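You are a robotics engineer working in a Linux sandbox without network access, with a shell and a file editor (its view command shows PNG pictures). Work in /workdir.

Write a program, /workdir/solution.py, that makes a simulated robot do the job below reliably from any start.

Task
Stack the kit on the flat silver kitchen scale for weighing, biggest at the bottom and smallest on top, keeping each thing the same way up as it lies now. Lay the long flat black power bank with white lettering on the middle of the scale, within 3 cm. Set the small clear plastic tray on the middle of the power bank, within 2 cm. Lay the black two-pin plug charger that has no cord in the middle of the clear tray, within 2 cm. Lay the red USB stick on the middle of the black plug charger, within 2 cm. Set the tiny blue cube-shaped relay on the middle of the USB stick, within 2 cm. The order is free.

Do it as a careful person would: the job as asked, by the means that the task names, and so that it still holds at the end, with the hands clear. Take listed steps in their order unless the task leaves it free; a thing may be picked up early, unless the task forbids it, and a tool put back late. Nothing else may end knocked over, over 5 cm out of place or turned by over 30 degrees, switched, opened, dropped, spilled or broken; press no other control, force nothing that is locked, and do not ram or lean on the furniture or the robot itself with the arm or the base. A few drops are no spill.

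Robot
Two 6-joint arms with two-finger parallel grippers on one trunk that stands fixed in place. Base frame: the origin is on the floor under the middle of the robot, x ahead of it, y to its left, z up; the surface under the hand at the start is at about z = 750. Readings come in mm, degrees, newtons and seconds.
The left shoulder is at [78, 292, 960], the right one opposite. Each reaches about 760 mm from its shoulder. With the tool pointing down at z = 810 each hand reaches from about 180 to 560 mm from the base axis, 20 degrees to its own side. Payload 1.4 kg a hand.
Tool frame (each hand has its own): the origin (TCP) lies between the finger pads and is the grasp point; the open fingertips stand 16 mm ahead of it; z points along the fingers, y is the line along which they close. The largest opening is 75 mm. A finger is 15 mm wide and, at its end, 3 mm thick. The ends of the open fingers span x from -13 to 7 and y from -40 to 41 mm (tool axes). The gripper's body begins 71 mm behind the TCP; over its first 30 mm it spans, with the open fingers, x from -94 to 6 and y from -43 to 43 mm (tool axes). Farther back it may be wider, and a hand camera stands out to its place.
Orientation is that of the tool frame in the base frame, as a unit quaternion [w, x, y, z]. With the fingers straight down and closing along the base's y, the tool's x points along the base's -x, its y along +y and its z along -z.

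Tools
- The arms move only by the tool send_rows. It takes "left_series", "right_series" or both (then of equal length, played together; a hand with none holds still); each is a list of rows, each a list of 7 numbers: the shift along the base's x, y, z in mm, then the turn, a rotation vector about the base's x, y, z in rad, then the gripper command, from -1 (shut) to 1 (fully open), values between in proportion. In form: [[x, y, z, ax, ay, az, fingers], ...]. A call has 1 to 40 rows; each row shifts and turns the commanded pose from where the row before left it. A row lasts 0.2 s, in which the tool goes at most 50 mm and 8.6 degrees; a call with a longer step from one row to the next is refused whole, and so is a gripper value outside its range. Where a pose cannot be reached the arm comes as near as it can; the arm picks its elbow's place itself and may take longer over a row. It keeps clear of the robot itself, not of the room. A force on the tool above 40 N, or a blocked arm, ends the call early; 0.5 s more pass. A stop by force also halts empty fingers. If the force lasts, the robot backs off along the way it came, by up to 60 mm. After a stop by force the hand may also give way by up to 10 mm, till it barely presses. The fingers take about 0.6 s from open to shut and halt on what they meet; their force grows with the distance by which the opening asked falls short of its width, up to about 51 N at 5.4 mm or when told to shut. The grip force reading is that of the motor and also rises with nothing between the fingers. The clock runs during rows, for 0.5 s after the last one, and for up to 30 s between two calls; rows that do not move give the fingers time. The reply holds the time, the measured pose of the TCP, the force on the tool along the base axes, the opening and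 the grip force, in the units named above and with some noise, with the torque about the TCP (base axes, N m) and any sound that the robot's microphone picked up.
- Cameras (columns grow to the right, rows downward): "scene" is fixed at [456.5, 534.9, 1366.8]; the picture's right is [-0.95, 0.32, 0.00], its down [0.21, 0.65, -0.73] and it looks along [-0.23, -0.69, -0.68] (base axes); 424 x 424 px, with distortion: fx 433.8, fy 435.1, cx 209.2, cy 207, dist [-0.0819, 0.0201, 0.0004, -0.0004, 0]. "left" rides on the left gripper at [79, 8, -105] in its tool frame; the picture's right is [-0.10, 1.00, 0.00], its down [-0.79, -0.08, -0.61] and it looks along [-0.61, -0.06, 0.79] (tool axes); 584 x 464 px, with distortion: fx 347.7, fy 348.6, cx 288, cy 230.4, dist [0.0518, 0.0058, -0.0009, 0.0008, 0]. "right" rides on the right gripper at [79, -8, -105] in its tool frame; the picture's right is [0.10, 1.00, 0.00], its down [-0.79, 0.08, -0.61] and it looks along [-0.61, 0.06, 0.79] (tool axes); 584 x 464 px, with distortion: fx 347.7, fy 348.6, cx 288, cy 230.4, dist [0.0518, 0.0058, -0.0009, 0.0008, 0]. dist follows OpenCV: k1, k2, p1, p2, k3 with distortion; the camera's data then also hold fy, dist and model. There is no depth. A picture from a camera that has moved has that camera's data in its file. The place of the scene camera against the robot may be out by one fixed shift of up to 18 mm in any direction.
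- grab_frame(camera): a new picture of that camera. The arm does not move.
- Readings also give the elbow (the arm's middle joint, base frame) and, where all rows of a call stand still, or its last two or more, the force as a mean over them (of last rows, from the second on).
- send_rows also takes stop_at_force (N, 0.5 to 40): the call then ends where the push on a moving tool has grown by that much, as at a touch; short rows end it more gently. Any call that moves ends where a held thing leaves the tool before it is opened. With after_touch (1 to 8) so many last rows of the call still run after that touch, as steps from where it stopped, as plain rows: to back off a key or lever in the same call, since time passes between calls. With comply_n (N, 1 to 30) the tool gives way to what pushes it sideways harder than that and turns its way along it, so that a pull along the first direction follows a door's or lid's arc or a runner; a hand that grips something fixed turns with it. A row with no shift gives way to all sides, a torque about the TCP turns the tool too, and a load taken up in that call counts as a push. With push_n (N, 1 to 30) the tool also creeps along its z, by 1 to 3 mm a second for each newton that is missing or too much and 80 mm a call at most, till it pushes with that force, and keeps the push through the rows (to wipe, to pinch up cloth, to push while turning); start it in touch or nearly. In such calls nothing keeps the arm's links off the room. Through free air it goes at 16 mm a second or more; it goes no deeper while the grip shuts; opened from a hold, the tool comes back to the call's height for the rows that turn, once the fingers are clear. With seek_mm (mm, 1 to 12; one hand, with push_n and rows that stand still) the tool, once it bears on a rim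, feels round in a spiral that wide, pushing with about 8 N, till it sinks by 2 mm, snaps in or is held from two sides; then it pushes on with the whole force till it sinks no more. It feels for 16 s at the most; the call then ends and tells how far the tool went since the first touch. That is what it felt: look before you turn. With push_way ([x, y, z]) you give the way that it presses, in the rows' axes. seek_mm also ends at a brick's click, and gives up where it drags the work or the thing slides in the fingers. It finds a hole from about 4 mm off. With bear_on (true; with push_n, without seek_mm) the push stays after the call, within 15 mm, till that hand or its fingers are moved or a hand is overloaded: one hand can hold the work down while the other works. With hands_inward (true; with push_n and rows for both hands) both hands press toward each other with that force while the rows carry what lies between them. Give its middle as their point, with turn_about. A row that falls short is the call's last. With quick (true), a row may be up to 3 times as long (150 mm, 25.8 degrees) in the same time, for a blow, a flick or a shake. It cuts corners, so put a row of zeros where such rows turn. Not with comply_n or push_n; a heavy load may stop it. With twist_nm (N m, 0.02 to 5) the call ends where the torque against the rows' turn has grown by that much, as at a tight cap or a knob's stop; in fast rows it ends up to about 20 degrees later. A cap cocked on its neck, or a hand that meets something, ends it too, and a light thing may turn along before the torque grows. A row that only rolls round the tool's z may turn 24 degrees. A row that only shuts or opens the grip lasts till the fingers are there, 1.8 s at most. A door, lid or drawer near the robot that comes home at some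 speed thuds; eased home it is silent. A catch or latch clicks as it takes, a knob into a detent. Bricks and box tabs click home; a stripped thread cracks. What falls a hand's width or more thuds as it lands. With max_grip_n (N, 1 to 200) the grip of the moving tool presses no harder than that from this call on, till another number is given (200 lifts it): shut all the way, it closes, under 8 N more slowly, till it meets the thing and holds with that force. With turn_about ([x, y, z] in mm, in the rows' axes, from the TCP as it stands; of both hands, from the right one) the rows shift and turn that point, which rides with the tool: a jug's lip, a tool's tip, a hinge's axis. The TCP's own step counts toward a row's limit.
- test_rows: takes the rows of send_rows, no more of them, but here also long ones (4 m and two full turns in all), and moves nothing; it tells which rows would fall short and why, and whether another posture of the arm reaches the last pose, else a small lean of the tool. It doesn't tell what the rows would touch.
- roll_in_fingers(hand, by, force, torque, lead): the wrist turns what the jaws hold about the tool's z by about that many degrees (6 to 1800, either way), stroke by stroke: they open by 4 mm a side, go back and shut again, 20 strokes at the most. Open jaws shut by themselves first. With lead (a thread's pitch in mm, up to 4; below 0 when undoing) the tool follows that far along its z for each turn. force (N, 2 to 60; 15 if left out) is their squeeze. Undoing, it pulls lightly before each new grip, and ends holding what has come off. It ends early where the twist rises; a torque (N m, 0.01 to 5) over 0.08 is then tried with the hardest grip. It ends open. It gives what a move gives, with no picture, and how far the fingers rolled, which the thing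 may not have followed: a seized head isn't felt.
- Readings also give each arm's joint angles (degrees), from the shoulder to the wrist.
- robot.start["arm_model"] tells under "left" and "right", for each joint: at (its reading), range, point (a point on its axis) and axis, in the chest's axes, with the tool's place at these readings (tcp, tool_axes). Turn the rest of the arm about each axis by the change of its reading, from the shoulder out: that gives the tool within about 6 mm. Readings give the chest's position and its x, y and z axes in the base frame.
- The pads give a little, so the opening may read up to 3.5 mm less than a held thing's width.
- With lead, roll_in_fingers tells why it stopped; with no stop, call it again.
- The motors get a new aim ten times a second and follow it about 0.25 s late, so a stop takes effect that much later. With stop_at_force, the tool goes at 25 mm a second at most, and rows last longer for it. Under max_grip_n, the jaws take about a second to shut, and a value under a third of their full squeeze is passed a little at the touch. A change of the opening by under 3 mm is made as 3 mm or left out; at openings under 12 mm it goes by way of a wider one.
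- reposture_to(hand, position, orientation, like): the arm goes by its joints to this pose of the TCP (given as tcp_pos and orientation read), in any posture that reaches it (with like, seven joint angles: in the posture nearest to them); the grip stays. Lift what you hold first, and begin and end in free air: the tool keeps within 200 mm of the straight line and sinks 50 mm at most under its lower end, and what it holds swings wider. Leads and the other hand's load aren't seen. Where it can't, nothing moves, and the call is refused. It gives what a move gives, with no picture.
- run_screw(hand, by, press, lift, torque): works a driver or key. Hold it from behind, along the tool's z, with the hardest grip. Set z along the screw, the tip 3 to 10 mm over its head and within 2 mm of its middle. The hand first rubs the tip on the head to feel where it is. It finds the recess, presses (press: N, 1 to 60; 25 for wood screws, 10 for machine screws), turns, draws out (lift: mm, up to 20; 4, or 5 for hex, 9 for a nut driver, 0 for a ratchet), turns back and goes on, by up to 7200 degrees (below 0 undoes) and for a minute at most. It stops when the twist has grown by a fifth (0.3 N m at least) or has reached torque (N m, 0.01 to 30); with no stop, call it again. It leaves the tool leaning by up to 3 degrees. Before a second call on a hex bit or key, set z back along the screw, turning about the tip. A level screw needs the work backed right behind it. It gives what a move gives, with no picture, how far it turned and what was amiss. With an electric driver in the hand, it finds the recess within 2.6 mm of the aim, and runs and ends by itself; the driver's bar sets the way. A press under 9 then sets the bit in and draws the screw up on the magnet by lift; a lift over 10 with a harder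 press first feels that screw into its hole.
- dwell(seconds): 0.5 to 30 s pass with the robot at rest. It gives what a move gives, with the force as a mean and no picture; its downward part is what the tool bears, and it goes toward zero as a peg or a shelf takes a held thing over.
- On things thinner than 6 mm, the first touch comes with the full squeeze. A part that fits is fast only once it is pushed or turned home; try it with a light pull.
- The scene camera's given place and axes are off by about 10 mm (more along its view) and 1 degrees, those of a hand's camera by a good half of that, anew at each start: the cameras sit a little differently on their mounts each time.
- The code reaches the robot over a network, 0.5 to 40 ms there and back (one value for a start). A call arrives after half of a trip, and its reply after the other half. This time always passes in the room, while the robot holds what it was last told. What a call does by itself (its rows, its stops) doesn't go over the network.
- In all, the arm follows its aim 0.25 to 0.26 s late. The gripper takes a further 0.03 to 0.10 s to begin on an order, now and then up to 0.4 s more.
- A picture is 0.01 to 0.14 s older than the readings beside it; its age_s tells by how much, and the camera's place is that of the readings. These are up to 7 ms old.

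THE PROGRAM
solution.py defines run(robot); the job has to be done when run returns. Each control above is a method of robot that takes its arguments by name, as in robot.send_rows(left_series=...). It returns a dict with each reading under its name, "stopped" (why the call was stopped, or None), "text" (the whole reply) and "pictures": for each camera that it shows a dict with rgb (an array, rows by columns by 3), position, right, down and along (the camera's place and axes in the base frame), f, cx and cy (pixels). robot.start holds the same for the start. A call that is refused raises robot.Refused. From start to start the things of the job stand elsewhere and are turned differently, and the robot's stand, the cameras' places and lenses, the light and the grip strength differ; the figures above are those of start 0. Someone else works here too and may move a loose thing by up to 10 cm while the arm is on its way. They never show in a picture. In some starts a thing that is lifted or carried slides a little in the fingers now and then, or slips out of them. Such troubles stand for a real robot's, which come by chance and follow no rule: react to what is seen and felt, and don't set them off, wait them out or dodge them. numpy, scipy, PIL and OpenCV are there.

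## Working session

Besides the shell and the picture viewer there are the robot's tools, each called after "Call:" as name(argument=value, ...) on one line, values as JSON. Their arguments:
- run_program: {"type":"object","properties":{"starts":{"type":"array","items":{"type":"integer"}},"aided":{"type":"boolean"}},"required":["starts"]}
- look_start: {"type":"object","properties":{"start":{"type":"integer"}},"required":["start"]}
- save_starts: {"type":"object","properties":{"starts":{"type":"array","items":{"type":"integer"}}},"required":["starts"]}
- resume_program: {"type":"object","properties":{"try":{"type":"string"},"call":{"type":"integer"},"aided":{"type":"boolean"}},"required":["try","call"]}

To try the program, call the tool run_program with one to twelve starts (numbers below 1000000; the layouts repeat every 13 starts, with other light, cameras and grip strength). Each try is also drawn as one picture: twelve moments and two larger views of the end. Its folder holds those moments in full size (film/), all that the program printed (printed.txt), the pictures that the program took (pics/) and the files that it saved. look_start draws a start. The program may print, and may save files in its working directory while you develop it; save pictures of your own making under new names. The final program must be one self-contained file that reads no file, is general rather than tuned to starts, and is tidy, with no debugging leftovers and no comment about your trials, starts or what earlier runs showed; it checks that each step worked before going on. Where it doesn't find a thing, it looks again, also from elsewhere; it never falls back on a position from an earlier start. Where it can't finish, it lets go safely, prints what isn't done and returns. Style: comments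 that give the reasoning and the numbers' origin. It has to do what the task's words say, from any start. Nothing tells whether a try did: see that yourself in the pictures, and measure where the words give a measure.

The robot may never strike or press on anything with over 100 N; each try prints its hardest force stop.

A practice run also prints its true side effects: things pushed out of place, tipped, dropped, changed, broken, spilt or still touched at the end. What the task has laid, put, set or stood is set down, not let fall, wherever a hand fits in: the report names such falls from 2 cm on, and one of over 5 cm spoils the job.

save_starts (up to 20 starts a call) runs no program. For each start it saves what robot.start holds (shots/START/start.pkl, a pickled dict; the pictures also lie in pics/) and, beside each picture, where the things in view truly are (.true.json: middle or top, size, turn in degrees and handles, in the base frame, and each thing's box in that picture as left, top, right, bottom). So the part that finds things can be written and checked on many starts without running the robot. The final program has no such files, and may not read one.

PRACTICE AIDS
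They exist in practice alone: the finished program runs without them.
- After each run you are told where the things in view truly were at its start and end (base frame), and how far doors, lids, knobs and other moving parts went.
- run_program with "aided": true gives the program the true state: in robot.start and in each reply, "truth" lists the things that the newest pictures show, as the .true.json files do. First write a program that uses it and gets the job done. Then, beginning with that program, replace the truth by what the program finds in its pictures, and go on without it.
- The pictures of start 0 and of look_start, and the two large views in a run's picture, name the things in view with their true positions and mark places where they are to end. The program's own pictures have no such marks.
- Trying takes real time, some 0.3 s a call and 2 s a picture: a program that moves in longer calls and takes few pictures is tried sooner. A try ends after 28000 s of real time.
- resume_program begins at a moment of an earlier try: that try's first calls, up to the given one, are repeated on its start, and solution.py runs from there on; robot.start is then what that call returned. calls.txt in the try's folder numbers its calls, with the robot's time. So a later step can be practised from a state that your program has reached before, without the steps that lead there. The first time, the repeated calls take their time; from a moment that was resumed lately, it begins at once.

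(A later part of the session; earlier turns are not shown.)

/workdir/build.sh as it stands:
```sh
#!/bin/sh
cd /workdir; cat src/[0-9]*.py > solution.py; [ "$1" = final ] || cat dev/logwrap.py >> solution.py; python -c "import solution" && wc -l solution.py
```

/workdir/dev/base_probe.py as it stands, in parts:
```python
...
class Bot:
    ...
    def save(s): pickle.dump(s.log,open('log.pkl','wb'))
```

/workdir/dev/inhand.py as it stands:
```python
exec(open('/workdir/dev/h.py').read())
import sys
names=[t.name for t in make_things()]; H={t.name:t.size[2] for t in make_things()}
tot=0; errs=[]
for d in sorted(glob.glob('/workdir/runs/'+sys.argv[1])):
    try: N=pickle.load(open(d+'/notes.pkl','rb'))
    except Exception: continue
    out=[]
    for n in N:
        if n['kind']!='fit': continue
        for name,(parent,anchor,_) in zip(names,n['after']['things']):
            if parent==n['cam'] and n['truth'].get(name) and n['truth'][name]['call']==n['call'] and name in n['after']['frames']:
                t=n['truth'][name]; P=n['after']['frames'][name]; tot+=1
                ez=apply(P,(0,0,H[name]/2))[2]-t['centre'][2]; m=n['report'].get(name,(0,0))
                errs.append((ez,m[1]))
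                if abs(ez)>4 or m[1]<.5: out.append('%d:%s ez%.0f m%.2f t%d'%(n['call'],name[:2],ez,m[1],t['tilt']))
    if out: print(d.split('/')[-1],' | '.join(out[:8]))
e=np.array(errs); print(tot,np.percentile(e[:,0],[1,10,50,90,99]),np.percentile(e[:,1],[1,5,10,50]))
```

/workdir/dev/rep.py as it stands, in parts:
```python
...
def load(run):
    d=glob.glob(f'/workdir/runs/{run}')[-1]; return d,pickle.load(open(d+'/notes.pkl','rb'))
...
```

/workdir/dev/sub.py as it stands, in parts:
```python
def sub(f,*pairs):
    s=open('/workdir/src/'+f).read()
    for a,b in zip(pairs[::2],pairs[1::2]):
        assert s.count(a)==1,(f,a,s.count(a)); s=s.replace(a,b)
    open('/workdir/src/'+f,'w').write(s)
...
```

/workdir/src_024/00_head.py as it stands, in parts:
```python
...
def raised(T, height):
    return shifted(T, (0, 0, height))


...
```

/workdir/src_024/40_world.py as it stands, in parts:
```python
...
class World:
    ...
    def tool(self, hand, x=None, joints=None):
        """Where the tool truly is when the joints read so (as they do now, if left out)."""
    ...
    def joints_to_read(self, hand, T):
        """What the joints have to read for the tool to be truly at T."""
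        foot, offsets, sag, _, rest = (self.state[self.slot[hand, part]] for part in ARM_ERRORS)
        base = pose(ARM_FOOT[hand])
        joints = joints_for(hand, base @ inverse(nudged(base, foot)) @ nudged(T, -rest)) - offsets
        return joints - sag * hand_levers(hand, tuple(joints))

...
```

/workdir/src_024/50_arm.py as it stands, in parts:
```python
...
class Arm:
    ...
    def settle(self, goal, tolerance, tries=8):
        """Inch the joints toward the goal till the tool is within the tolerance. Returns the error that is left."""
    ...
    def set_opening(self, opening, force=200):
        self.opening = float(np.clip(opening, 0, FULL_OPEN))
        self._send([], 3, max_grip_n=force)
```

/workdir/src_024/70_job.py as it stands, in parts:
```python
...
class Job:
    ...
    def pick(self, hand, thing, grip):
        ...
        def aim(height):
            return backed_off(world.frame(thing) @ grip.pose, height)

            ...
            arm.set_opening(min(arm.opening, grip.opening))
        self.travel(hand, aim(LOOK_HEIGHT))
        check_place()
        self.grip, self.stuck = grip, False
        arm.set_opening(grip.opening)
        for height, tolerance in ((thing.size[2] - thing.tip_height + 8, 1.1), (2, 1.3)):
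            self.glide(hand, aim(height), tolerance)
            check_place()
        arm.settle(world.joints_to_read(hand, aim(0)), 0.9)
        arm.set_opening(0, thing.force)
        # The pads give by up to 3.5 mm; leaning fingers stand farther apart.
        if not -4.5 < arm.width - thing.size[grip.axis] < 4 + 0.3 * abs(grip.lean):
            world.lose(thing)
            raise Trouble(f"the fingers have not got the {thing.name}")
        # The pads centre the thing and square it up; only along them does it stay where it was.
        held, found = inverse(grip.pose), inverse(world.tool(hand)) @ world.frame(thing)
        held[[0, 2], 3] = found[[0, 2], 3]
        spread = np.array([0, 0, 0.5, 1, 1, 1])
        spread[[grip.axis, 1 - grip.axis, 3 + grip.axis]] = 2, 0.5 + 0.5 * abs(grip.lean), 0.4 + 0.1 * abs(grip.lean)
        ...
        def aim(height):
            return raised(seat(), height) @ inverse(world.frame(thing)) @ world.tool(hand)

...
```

View /workdir/view/s.png

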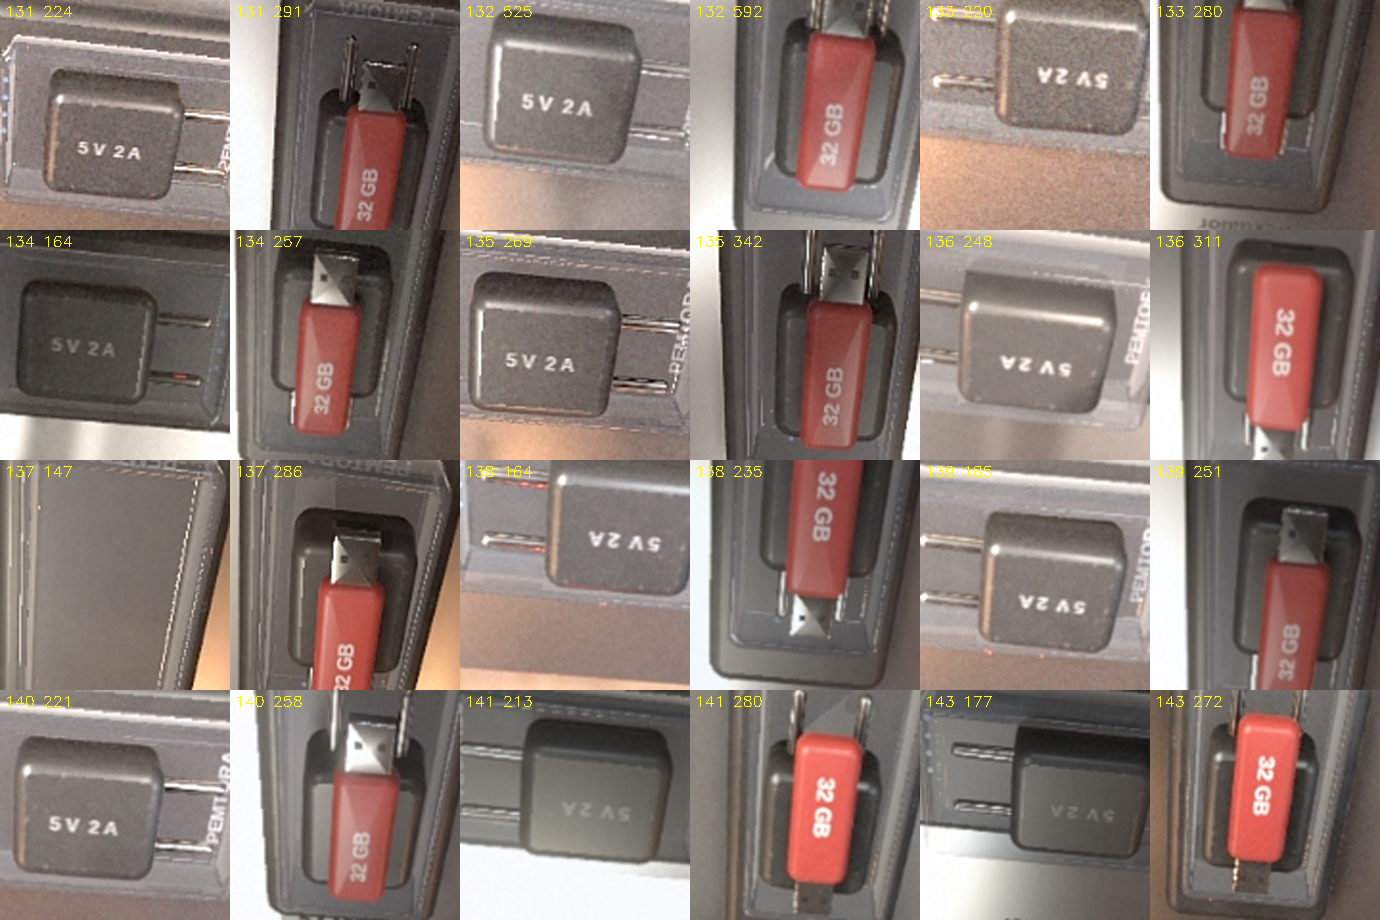

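```bash
cd /workdir && export OMP_NUM_THREADS=1 && cat > dev/pp.py <<'E'
import sys,glob,cv2,numpy as np
from PIL import Image
ims=[]; cols=int(sys.argv[1]); w=int(sys.argv[2])
for a in sys.argv[3:]:
    run,nums=a.split(':')
    for n in nums.split(','):
        f=glob.glob('/workdir/runs/%s/pics/%03d_*.png'%(run,int(n)))[0]; c=np.array(Image.open(f).convert('RGB')).astype(float)[20:340,128:448]
        c=(255*np.clip(c/np.percentile(c,99.5),0,1)**.7).astype(np.uint8); c=cv2.resize(c,(w,w),interpolation=cv2.INTER_AREA); cv2.putText(c,f.split('/')[-1][:5],(4,16),0,.5,(0,0,255),1); ims.append(c)
while len(ims)%cols: ims.append(ims[0]*0)
Image.fromarray(np.vstack([np.hstack(ims[i:i+cols]) for i in range(0,len(ims),cols)])).save('/workdir/view/s.png')
E
ls runs/024_start137/pics/*.png | sed 's/.*\///; s/.png//; s/_right/r/; s/_left/l/' | tail -32 | tr '\n' ' '; python dev/pp.py 8 190 024_start132:199,208,212,224,228,247,253,255,258,260,262,264,266,275,286,289,292,303,305,308,310,313,343,345,349,353,356,365,373,380,382,385,387,389,391,396,412,415,421,431,435,439,442,448,470,472,479,485
```

```text
222l 226l 228l 232l 234l 240l 244l 253l 256r 260r 265r 271r 273r 275r 277r 286r 289l 301l 303l 309l 312l 315l 318l 326l 330r 335r 337r 341r 344r 346r 349r 356r 
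```

View /workdir/view/s.png

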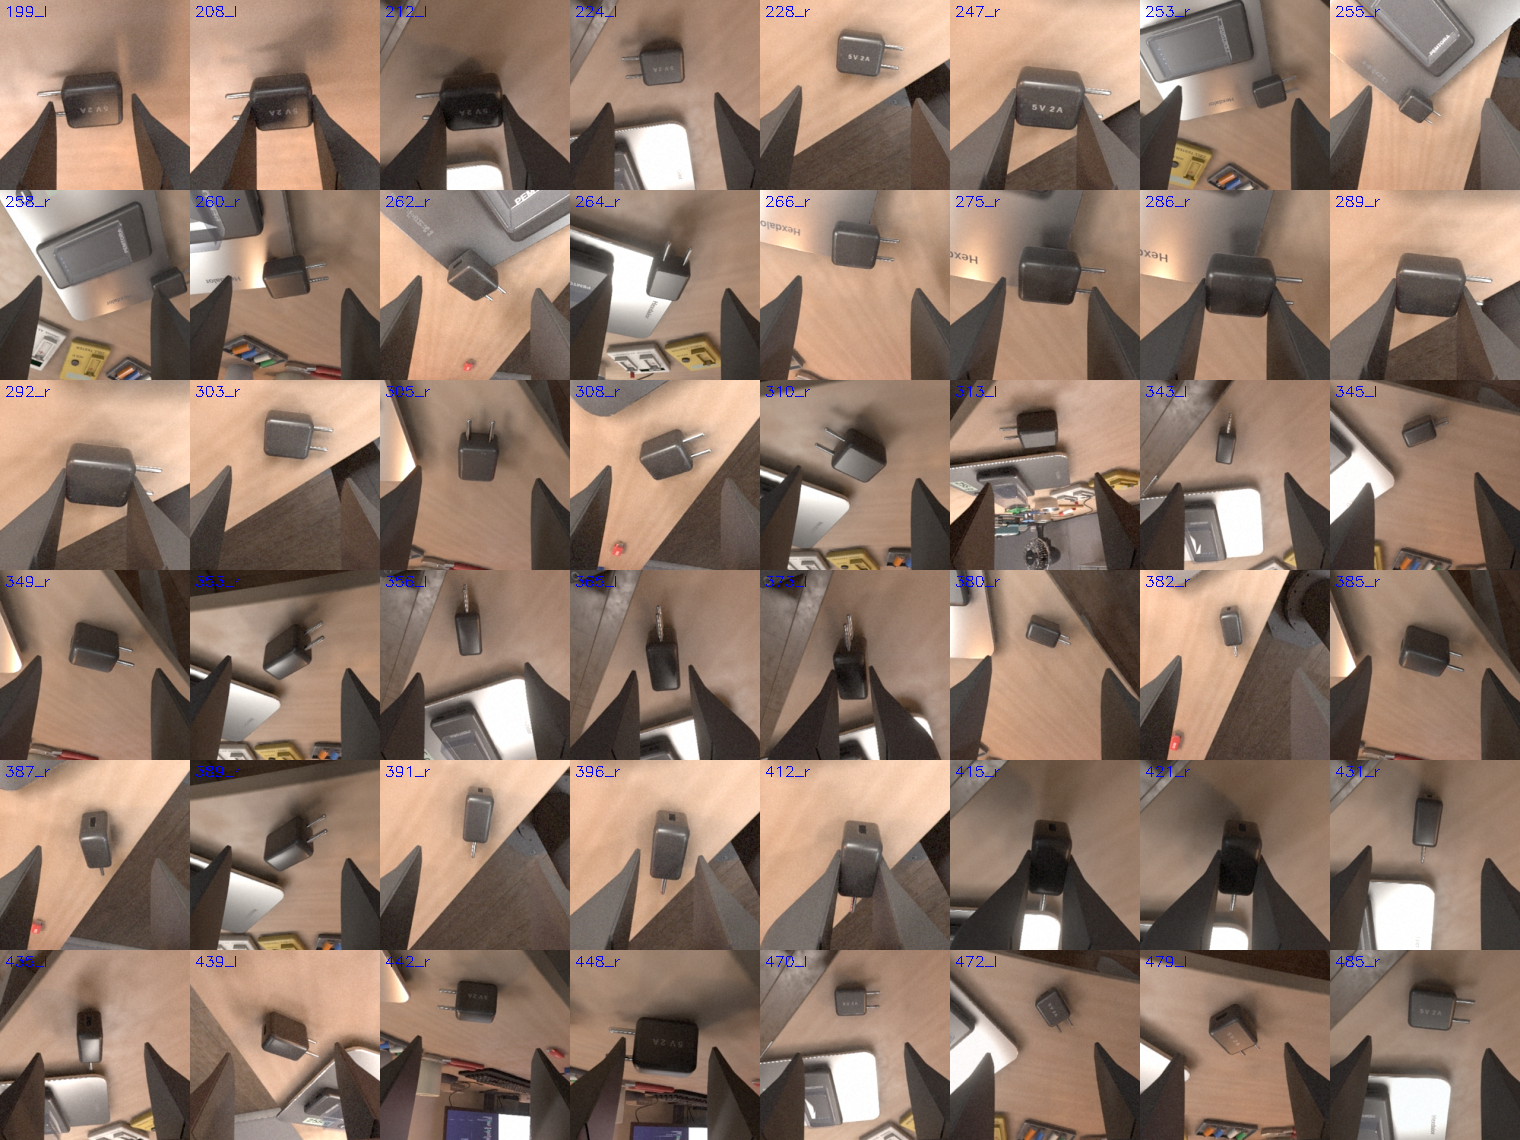

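```bash
cd /workdir && export OMP_NUM_THREADS=1 && ls runs/024_start137/pics/*.png | sed 's/.*\///; s/.png//; s/_right/r/; s/_left/l/' | tail -42 | head -11| tr '\n' ' '; ls runs/023_start119/pics/*.png | sed 's/.*\///; s/.png//; s/_right/r/; s/_left/l/' | tail -32 | tr '\n' ' '; python - <<'E'
import pickle,numpy as np,glob
for d in sorted(glob.glob('runs/0[12]*_start*')):
    st=int(d.split('start')[1])
    if st%13 not in (2,4): continue
    try: N=pickle.load(open(d+'/notes.pkl','rb'))
    except Exception: continue
    out=[];on=False
    for n in N:
        if n['kind']=='plan':
            on=abs(n['lean'])>5
            if on: out.append('| %s t%d l%d'%(n['thing'][:2],n['tilt'],n['lean']))
        elif on and n['kind']=='settle' and n['tol']==.9: out.append('s%d:%.1f fz%.0f'%(n['n'],n['left'],n['force'][2]))
        elif on and n['kind']=='open' and n['asked']==0: out.append('w%.1f'%n['width']); on=False
        elif on and n['kind']=='trouble' and 'force' in n['text']: out.append('FORCE'); on=False
    if out: print(d[5:],*out)
E
python dev/rep.py p 023_start119 "[274,276,294,297]" "cols=4,w=380,crop=(190,130,390,330)"; cp view/s.png view/s2.png
```

```text
175l 184l 188r 192r 194r 199r 203r 205r 210r 219r 222l 276l 280r 284r 287r 291r 294r 297r 300r 305r 309l 312l 314l 329l 333l 336l 351l 354l 358l 360l 364l 366l 369l 371l 379l 382r 385r 388r 393r 395r 397r 399r 407r 010_start4 | re t24 l24
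014_start2 | re t-6 l30 s4:0.6 fz3 w17.8
014_start4 | re t24 l24 s1:0.5 fz2 w16.8
016_start43 | re t42 l18 s6:0.8 fz0 w16.8
016_start54 | re t-6 l30 s5:0.4 fz1 w16.9
016_start56 | re t24 l24 s1:0.9 fz2 w16.7
017_start67 | re t-6 l30 s2:0.9 fz-2 w16.6
017_start69 | re t42 l18 s1:0.8 fz1 w16.6
019_start106 | re t6 l24 s8:1.2 fz3 w21.8
019_start108 | re t24 l24 s7:0.5 fz2 w17.6
019_start80 | re t0 l24 s8:1.8 fz5 w21.9
019_start82 | re t24 l24 s8:1.2 fz3 w18.2
019_start93 | re t0 l24 s8:1.2 fz2 w22.0
019_start95 | re t24 l24 s8:1.6 fz2 w17.9
020_start119 | re t0 l24 s8:1.4 fz3 w21.8
023_start119 | re t-24 l24 s8:2.6 fz9 FORCE | re t-24 l24 s8:2.1 fz10 w18.4
```

View /workdir/view/s2.png

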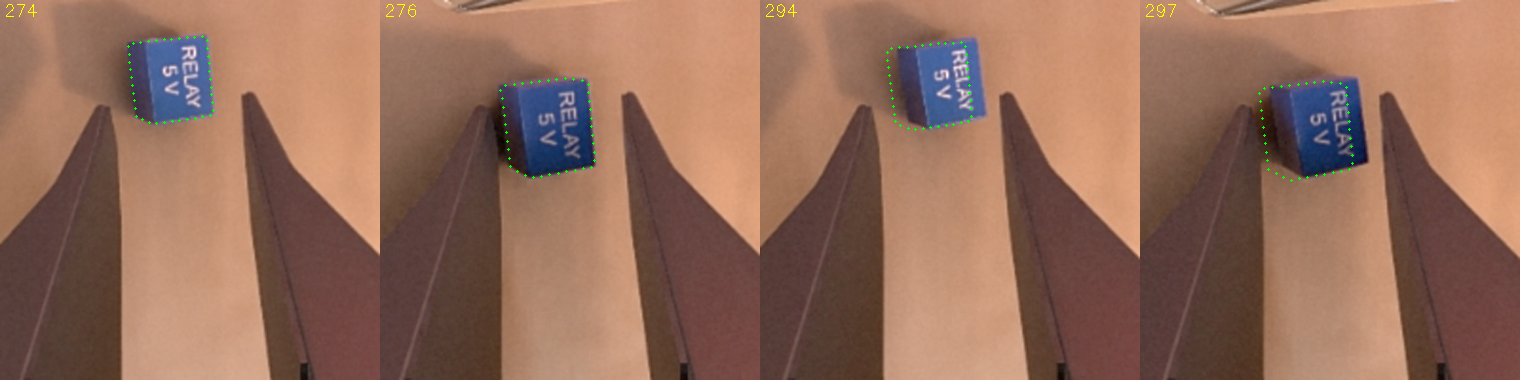

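```bash
cd /workdir && python - <<'E'
exec(open('/workdir/dev/sub.py').read())
sub('70_job.py','''        arm.settle(world.joints_to_read(hand, aim(0)), 0.9)
        arm.set_opening(0, thing.force)
''','''        arm.settle(world.joints_to_read(hand, aim(0)), 0.9, tries=8 if grip.lifts else 4)
        if not grip.lifts and (world.tool(hand) - aim(0))[2, 3] > 1:
            # The lower fingertip stands on the desk and could jam as it closes; the arm gives 0.15 mm a newton.
            arm.settle(world.joints_to_read(hand, raised(world.tool(hand), 1.3)), 0.7)
        arm.set_opening(0, thing.force)
''')
E
./build.sh; python dev/pp.py 2 260 024_start137:210,219
```

```text
1885 solution.py
```

View /workdir/view/s.png

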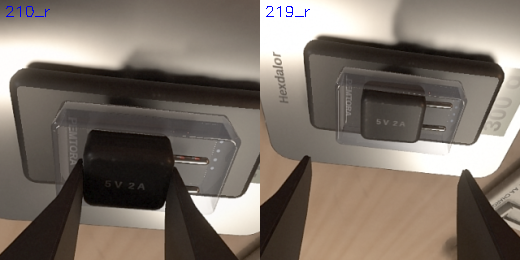

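Call:
run_program(starts=[119,132,145,158,147], aided=true)

```text
start 119: the program ran to its end; ended at 624 s after 360 calls; force stops 0; side effects: none; picture: runs/025_start119/film.png
truly, at the start (base frame, mm): power bank middle [529.0, 56.0, 758.0], turned -90.0 degrees; kitchen scale middle [447.0, -156.0, 759.0], turned -41.0 degrees; small clear tray middle [488.0, 214.0, 762.0], turned -90.0 degrees; plug charger middle [371.0, 106.0, 762.0], turned -90.0 degrees; usb stick middle [403.0, 270.0, 754.0], turned -90.0 degrees; relay middle [427.0, 424.0, 758.0], turned -88.0 degrees; kitchen scale tare button middle [433.0, -257.0, 769.0], slid to -0.0 (shut 0.0, open 2.0); circuit board middle [655.0, -445.0, 762.0], turned -86.0 degrees; steel dish middle [682.0, -320.0, 766.0], turned -90.0 degrees; wide clear box lid middle [475.0, 581.0, 928.0], turned -89.0 degrees; cell charger middle [675.0, -185.0, 764.0], turned -95.0 degrees; charger switch middle [710.0, -222.0, 774.0], turned to -0.0 degrees (shut 0.0, open 40.0); circuit board middle [765.0, -425.0, 762.0], turned -103.0 degrees; solder reel middle [735.0, -525.0, 773.0], turned -90.0 degrees; solder reel stand middle [760.0, -525.0, 775.0], turned -83.0 degrees; brass wool pot middle [645.0, -710.0, 768.0], turned -90.0 degrees
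truly, at the end (base frame, mm): power bank middle [450.0, -159.0, 776.0], turned -131.0 degrees; kitchen scale middle [447.0, -156.0, 759.0], turned -41.0 degrees; small clear tray middle [448.0, -159.0, 796.0], turned 139.0 degrees; plug charger middle [450.0, -160.0, 800.0], turned -42.0 degrees; usb stick middle [446.0, -157.0, 816.0], turned 139.0 degrees; relay middle [450.0, -160.0, 829.0], turned 139.0 degrees; wide clear box lid middle [475.0, 581.0, 928.0], turned -89.0 degrees; kitchen scale tare button middle [433.0, -257.0, 769.0], slid to -0.0 (shut 0.0, open 2.0); wide clear box middle [475.0, 581.0, 850.0], turned -89.0 degrees
truly, parts that move: kitchen scale tare button slides from 0 (shut) to 2 (open) mm: -0 at the start, -0 to -0 on the way, -0 at the end; charger switch turns from 0 (shut) to 40 (open) degrees: -0 at the start, -0 to -0 on the way, -0 at the end; keypad double zero key slides from 0 (shut) to 3 (open) mm: -0 at the start, -0 to -0 on the way, -0 at the end; keypad dot key slides from 0 (shut) to 3 (open) mm: -0 at the start, -0 to -0 on the way, -0 at the end; keypad ok key slides from 0 (shut) to 3 (open) mm: -0 at the start, -0 to -0 on the way, -0 at the end; keypad zero key slides from 0 (shut) to 3 (open) mm: -0 at the start, -0 to -0 on the way, -0 at the end; keypad three key slides from 0 (shut) to 3 (open) mm: -0 at the start, -0 to -0 on the way, -0 at the end; forward arrow key slides from 0 (shut) to 3 (open) mm: -0 at the start, -0 to -0 on the way, -0 at the end
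Trouble: the power bank is not where it was

start 132: the program ran to its end; ended at 618 s after 341 calls; force stops 0; side effects: none; picture: runs/025_start132/film.png
truly, at the start (base frame, mm): power bank middle [529.0, 56.0, 758.0], turned -90.0 degrees; kitchen scale middle [447.0, -156.0, 759.0], turned -41.0 degrees; small clear tray middle [488.0, 214.0, 762.0], turned -90.0 degrees; plug charger middle [371.0, 106.0, 762.0], turned -90.0 degrees; usb stick middle [403.0, 270.0, 754.0], turned -90.0 degrees; relay middle [427.0, 424.0, 758.0], turned -88.0 degrees; kitchen scale tare button middle [433.0, -257.0, 769.0], slid to -0.0 (shut 0.0, open 2.0); wide clear box lid middle [475.0, 581.0, 928.0], turned -89.0 degrees; wide clear box middle [475.0, 581.0, 850.0], turned -89.0 degrees; pliers middle [650.0, 225.0, 758.0], turned -76.0 degrees; keypad double zero key middle [644.0, 352.0, 770.0], slid to -0.0 (shut 0.0, open 3.0); keypad dot key middle [644.0, 371.0, 770.0], slid to -0.0 (shut 0.0, open 3.0); rechargeable cell middle [667.0, 23.0, 761.0], turned -106.0 degrees; test button middle [677.0, -89.0, 769.0], slid to -0.0 (shut 0.0, open 3.0); keypad zero key middle [644.0, 400.0, 770.0], slid to -0.0 (shut 0.0, open 3.0); cell tester middle [682.0, -68.0, 764.0], turned -81.0 degrees
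truly, at the end (base frame, mm): power bank middle [449.0, -159.0, 776.0], turned -131.0 degrees; kitchen scale middle [447.0, -156.0, 759.0], turned -41.0 degrees; small clear tray middle [447.0, -156.0, 796.0], turned 138.0 degrees; plug charger middle [450.0, -158.0, 800.0], turned -42.0 degrees; usb stick middle [445.0, -153.0, 816.0], turned 139.0 degrees; relay middle [448.0, -157.0, 829.0], turned -41.0 degrees; wide clear box lid middle [475.0, 581.0, 928.0], turned -89.0 degrees; kitchen scale tare button middle [433.0, -257.0, 769.0], slid to -0.0 (shut 0.0, open 2.0); wide clear box middle [475.0, 581.0, 850.0], turned -89.0 degrees
truly, parts that move: kitchen scale tare button slides from 0 (shut) to 2 (open) mm: -0 at the start, -0 to -0 on the way, -0 at the end; keypad double zero key slides from 0 (shut) to 3 (open) mm: -0 at the start, -0 to -0 on the way, -0 at the end; keypad dot key slides from 0 (shut) to 3 (open) mm: -0 at the start, -0 to -0 on the way, -0 at the end; test button slides from 0 (shut) to 3 (open) mm: -0 at the start, -0 to -0 on the way, -0 at the end; keypad zero key slides from 0 (shut) to 3 (open) mm: -0 at the start, -0 to -0 on the way, -0 at the end; keypad ok key slides from 0 (shut) to 3 (open) mm: -0 at the start, -0 to -0 on the way, -0 at the end; keypad three key slides from 0 (shut) to 3 (open) mm: -0 at the start, -0 to -0 on the way, -0 at the end; forward arrow key slides from 0 (shut) to 3 (open) mm: -0 at the start, -0 to -0 on the way, -0 at the end
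Trouble: the clear tray is not where it was

start 145: the program ran to its end; ended at 542 s after 299 calls; force stops 0; side effects: none; picture: runs/025_start145/film.png
truly, at the start (base frame, mm): power bank middle [529.0, 56.0, 758.0], turned -90.0 degrees; kitchen scale middle [447.0, -156.0, 759.0], turned -41.0 degrees; small clear tray middle [488.0, 214.0, 762.0], turned -90.0 degrees; plug charger middle [371.0, 106.0, 762.0], turned -90.0 degrees; usb stick middle [403.0, 270.0, 754.0], turned -90.0 degrees; relay middle [427.0, 424.0, 758.0], turned -88.0 degrees; kitchen scale tare button middle [433.0, -257.0, 769.0], slid to -0.0 (shut 0.0, open 2.0); wide clear box lid middle [475.0, 581.0, 928.0], turned -89.0 degrees; circuit board middle [655.0, -445.0, 762.0], turned -86.0 degrees; keypad double zero key middle [644.0, 352.0, 770.0], slid to -0.0 (shut 0.0, open 3.0); wide clear box middle [474.0, 581.0, 850.0], turned -89.0 degrees; keypad dot key middle [644.0, 371.0, 770.0], slid to -0.0 (shut 0.0, open 3.0); pliers middle [650.0, 225.0, 758.0], turned -76.0 degrees; keypad zero key middle [643.0, 400.0, 770.0], slid to -0.0 (shut 0.0, open 3.0); keypad ok key middle [663.0, 353.0, 770.0], slid to -0.0 (shut 0.0, open 3.0); keypad three key middle [663.0, 372.0, 770.0], slid to -0.0 (shut 0.0, open 3.0)
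truly, at the end (base frame, mm): power bank middle [450.0, -159.0, 776.0], turned -131.0 degrees; kitchen scale middle [447.0, -156.0, 759.0], turned -41.0 degrees; small clear tray middle [447.0, -158.0, 796.0], turned 139.0 degrees; plug charger middle [450.0, -160.0, 800.0], turned -42.0 degrees; usb stick middle [446.0, -154.0, 816.0], turned 140.0 degrees; relay middle [448.0, -156.0, 829.0], turned 138.0 degrees; wide clear box lid middle [475.0, 581.0, 928.0], turned -89.0 degrees; kitchen scale tare button middle [433.0, -257.0, 769.0], slid to -0.0 (shut 0.0, open 2.0); wide clear box middle [474.0, 581.0, 850.0], turned -89.0 degrees
truly, parts that move: kitchen scale tare button slides from 0 (shut) to 2 (open) mm: -0 at the start, -0 to -0 on the way, -0 at the end; keypad double zero key slides from 0 (shut) to 3 (open) mm: -0 at the start, -0 to -0 on the way, -0 at the end; keypad dot key slides from 0 (shut) to 3 (open) mm: -0 at the start, -0 to -0 on the way, -0 at the end; keypad zero key slides from 0 (shut) to 3 (open) mm: -0 at the start, -0 to -0 on the way, -0 at the end; keypad ok key slides from 0 (shut) to 3 (open) mm: -0 at the start, -0 to -0 on the way, -0 at the end; keypad three key slides from 0 (shut) to 3 (open) mm: -0 at the start, -0 to -0 on the way, -0 at the end; charger switch turns from 0 (shut) to 40 (open) degrees: -0 at the start, -0 to -0 on the way, -0 at the end; forward arrow key slides from 0 (shut) to 3 (open) mm: -0 at the start, -0 to -0 on the way, -0 at the end

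start 158: the program ran to its end; ended at 610 s after 336 calls; force stops 0; side effects: none; picture: runs/025_start158/film.png
truly, at the start (base frame, mm): power bank middle [529.0, 56.0, 758.0], turned -90.0 degrees; kitchen scale middle [447.0, -156.0, 759.0], turned -41.0 degrees; small clear tray middle [488.0, 214.0, 762.0], turned -90.0 degrees; plug charger middle [371.0, 106.0, 762.0], turned -90.0 degrees; usb stick middle [403.0, 270.0, 754.0], turned -90.0 degrees; relay middle [427.0, 424.0, 758.0], turned -88.0 degrees; kitchen scale tare button middle [433.0, -257.0, 769.0], slid to -0.0 (shut 0.0, open 2.0); circuit board middle [655.0, -445.0, 762.0], turned -86.0 degrees; steel dish middle [682.0, -320.0, 766.0], turned -90.0 degrees; wide clear box lid middle [475.0, 581.0, 928.0], turned -89.0 degrees; pliers middle [650.0, 225.0, 758.0], turned -76.0 degrees; cell charger middle [675.0, -185.0, 764.0], turned -95.0 degrees; charger switch middle [710.0, -222.0, 774.0], turned to -0.0 degrees (shut 0.0, open 40.0); keypad double zero key middle [644.0, 352.0, 770.0], slid to -0.0 (shut 0.0, open 3.0); wide clear box middle [475.0, 581.0, 850.0], turned -89.0 degrees; circuit board middle [765.0, -425.0, 762.0], turned -103.0 degrees
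truly, at the end (base frame, mm): power bank middle [449.0, -159.0, 776.0], turned -131.0 degrees; kitchen scale middle [447.0, -156.0, 759.0], turned -41.0 degrees; small clear tray middle [448.0, -158.0, 796.0], turned 139.0 degrees; plug charger middle [451.0, -158.0, 800.0], turned -40.0 degrees; usb stick middle [446.0, -154.0, 816.0], turned 139.0 degrees; relay middle [448.0, -157.0, 829.0], turned 139.0 degrees; wide clear box lid middle [475.0, 581.0, 928.0], turned -89.0 degrees; kitchen scale tare button middle [433.0, -257.0, 769.0], slid to -0.0 (shut 0.0, open 2.0); wide clear box middle [475.0, 581.0, 850.0], turned -89.0 degrees
truly, parts that move: kitchen scale tare button slides from 0 (shut) to 2 (open) mm: -0 at the start, -0 to -0 on the way, -0 at the end; charger switch turns from 0 (shut) to 40 (open) degrees: -0 at the start, -0 to -0 on the way, -0 at the end; keypad double zero key slides from 0 (shut) to 3 (open) mm: -0 at the start, -0 to -0 on the way, -0 at the end; keypad dot key slides from 0 (shut) to 3 (open) mm: -0 at the start, -0 to -0 on the way, -0 at the end; keypad ok key slides from 0 (shut) to 3 (open) mm: -0 at the start, -0 to -0 on the way, -0 at the end; keypad zero key slides from 0 (shut) to 3 (open) mm: -0 at the start, -0 to -0 on the way, -0 at the end; keypad three key slides from 0 (shut) to 3 (open) mm: -0 at the start, -0 to -0 on the way, -0 at the end; forward arrow key slides from 0 (shut) to 3 (open) mm: -0 at the start, -0 to -0 on the way, -0 at the end
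Trouble: the left arm stopped: stopped in row 9 (left hand): the held thing left the tool; the commanded pose is now the measured one
Trouble: the clear tray lies otherwise than was planned for

start 147: the program ran to its end; ended at 513 s after 265 calls; force stops 0; side effects: none; picture: runs/025_start147/film.png
truly, at the start (base frame, mm): power bank middle [407.0, -112.0, 758.0], turned -90.0 degrees; kitchen scale middle [398.0, -256.0, 759.0], turned 97.0 degrees; small clear tray middle [441.0, 145.0, 762.0], turned -90.0 degrees; plug charger middle [300.0, 112.0, 762.0], turned -90.0 degrees; usb stick middle [420.0, 314.0, 754.0], turned -90.0 degrees; relay middle [432.0, 367.0, 758.0], turned -159.0 degrees; wide clear box lid middle [425.0, 531.0, 928.0], turned -89.0 degrees; wide clear box middle [425.0, 531.0, 850.0], turned -89.0 degrees; keypad double zero key middle [594.0, 302.0, 770.0], slid to -0.0 (shut 0.0, open 3.0); keypad dot key middle [594.0, 321.0, 770.0], slid to -0.0 (shut 0.0, open 3.0); keypad zero key middle [594.0, 350.0, 770.0], slid to -0.0 (shut 0.0, open 3.0); forward arrow key middle [593.0, 383.0, 770.0], slid to -0.0 (shut 0.0, open 3.0); keypad ok key middle [613.0, 303.0, 770.0], slid to -0.0 (shut 0.0, open 3.0); keypad three key middle [613.0, 322.0, 770.0], slid to -0.0 (shut 0.0, open 3.0); down arrow key middle [593.0, 402.0, 770.0], slid to -0.0 (shut 0.0, open 3.0); keypad two key middle [613.0, 341.0, 770.0], slid to -0.0 (shut 0.0, open 3.0)
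truly, at the end (base frame, mm): power bank middle [399.0, -257.0, 776.0], turned -83.0 degrees; kitchen scale middle [398.0, -256.0, 759.0], turned 97.0 degrees; small clear tray middle [397.0, -257.0, 796.0], turned 7.0 degrees; plug charger middle [399.0, -258.0, 800.0], turned 7.0 degrees; usb stick middle [393.0, -259.0, 816.0], turned -173.0 degrees; relay middle [396.0, -259.0, 829.0], turned -173.0 degrees; wide clear box lid middle [425.0, 531.0, 928.0], turned -89.0 degrees; wide clear box middle [425.0, 531.0, 850.0], turned -89.0 degrees; kitchen scale tare button middle [477.0, -191.0, 769.0], slid to -0.0 (shut 0.0, open 2.0)
truly, parts that move: keypad double zero key slides from 0 (shut) to 3 (open) mm: -0 at the start, -0 to -0 on the way, -0 at the end; keypad dot key slides from 0 (shut) to 3 (open) mm: -0 at the start, -0 to -0 on the way, -0 at the end; keypad zero key slides from 0 (shut) to 3 (open) mm: -0 at the start, -0 to -0 on the way, -0 at the end; forward arrow key slides from 0 (shut) to 3 (open) mm: -0 at the start, -0 to -0 on the way, -0 at the end; keypad ok key slides from 0 (shut) to 3 (open) mm: -0 at the start, -0 to -0 on the way, -0 at the end; keypad three key slides from 0 (shut) to 3 (open) mm: -0 at the start, -0 to -0 on the way, -0 at the end; down arrow key slides from 0 (shut) to 3 (open) mm: -0 at the start, -0 to -0 on the way, -0 at the end; keypad two key slides from 0 (shut) to 3 (open) mm: -0 at the start, -0 to -0 on the way, -0 at the end
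```

```bash
cd /workdir && export OMP_NUM_THREADS=1 && python - <<'E'
import pickle,numpy as np,glob
for d in sorted(glob.glob('runs/025_start*')):
    N=pickle.load(open(d+'/notes.pkl','rb')); out=[];on=False
    for n in N:
        if n['kind']=='plan':
            on=abs(n['lean'])>5
            if on: out.append('| %s t%d l%d %s'%(n['thing'][:2],n['tilt'],n['lean'],n['how']))
        elif on and n['kind']=='settle' and n['tol']<=.9: out.append('s%d:%.1f fz%.0f'%(n['n'],n['left'],n['force'][2]))
        elif on and n['kind']=='open' and n['asked']==0: out.append('w%.1f'%n['width']); on=False
    print(d[5:],*out)
E
python dev/inhand.py "025_*"; ./build.sh final; cp -r src src_026; cp solution.py solution_026.py; grep -n "open(\|pickle\|truth\|import" solution.py
```

```text
025_start119 | re t0 l24 drag s4:1.4 fz2 s8:0.8 fz-2 w21.2
025_start132 | re t-6 l24 drag s4:2.0 fz5 s2:0.6 fz0 w18.1
025_start145 | re t0 l24 drag s4:1.3 fz3 s6:0.5 fz-1 w21.1
025_start147 | re t24 l24 drag s4:1.6 fz2 w17.9
025_start158 | re t0 l24 drag s4:1.4 fz3 s1:0.5 fz-1 w21.6
025_start119 233:US ez4 m0.00 t5
025_start132 168:pl ez1 m0.00 t0 | 240:US ez-1 m0.00 t1
160 [-1.29 -0.72  0.43  1.33  3.  ] [0.   0.73 0.79 0.91]
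1827 solution.py
11:import collections
12:import contextlib
13:import functools
14:import itertools
15:import math
16:from dataclasses import dataclass, replace
18:import cv2
19:import numpy as np
```

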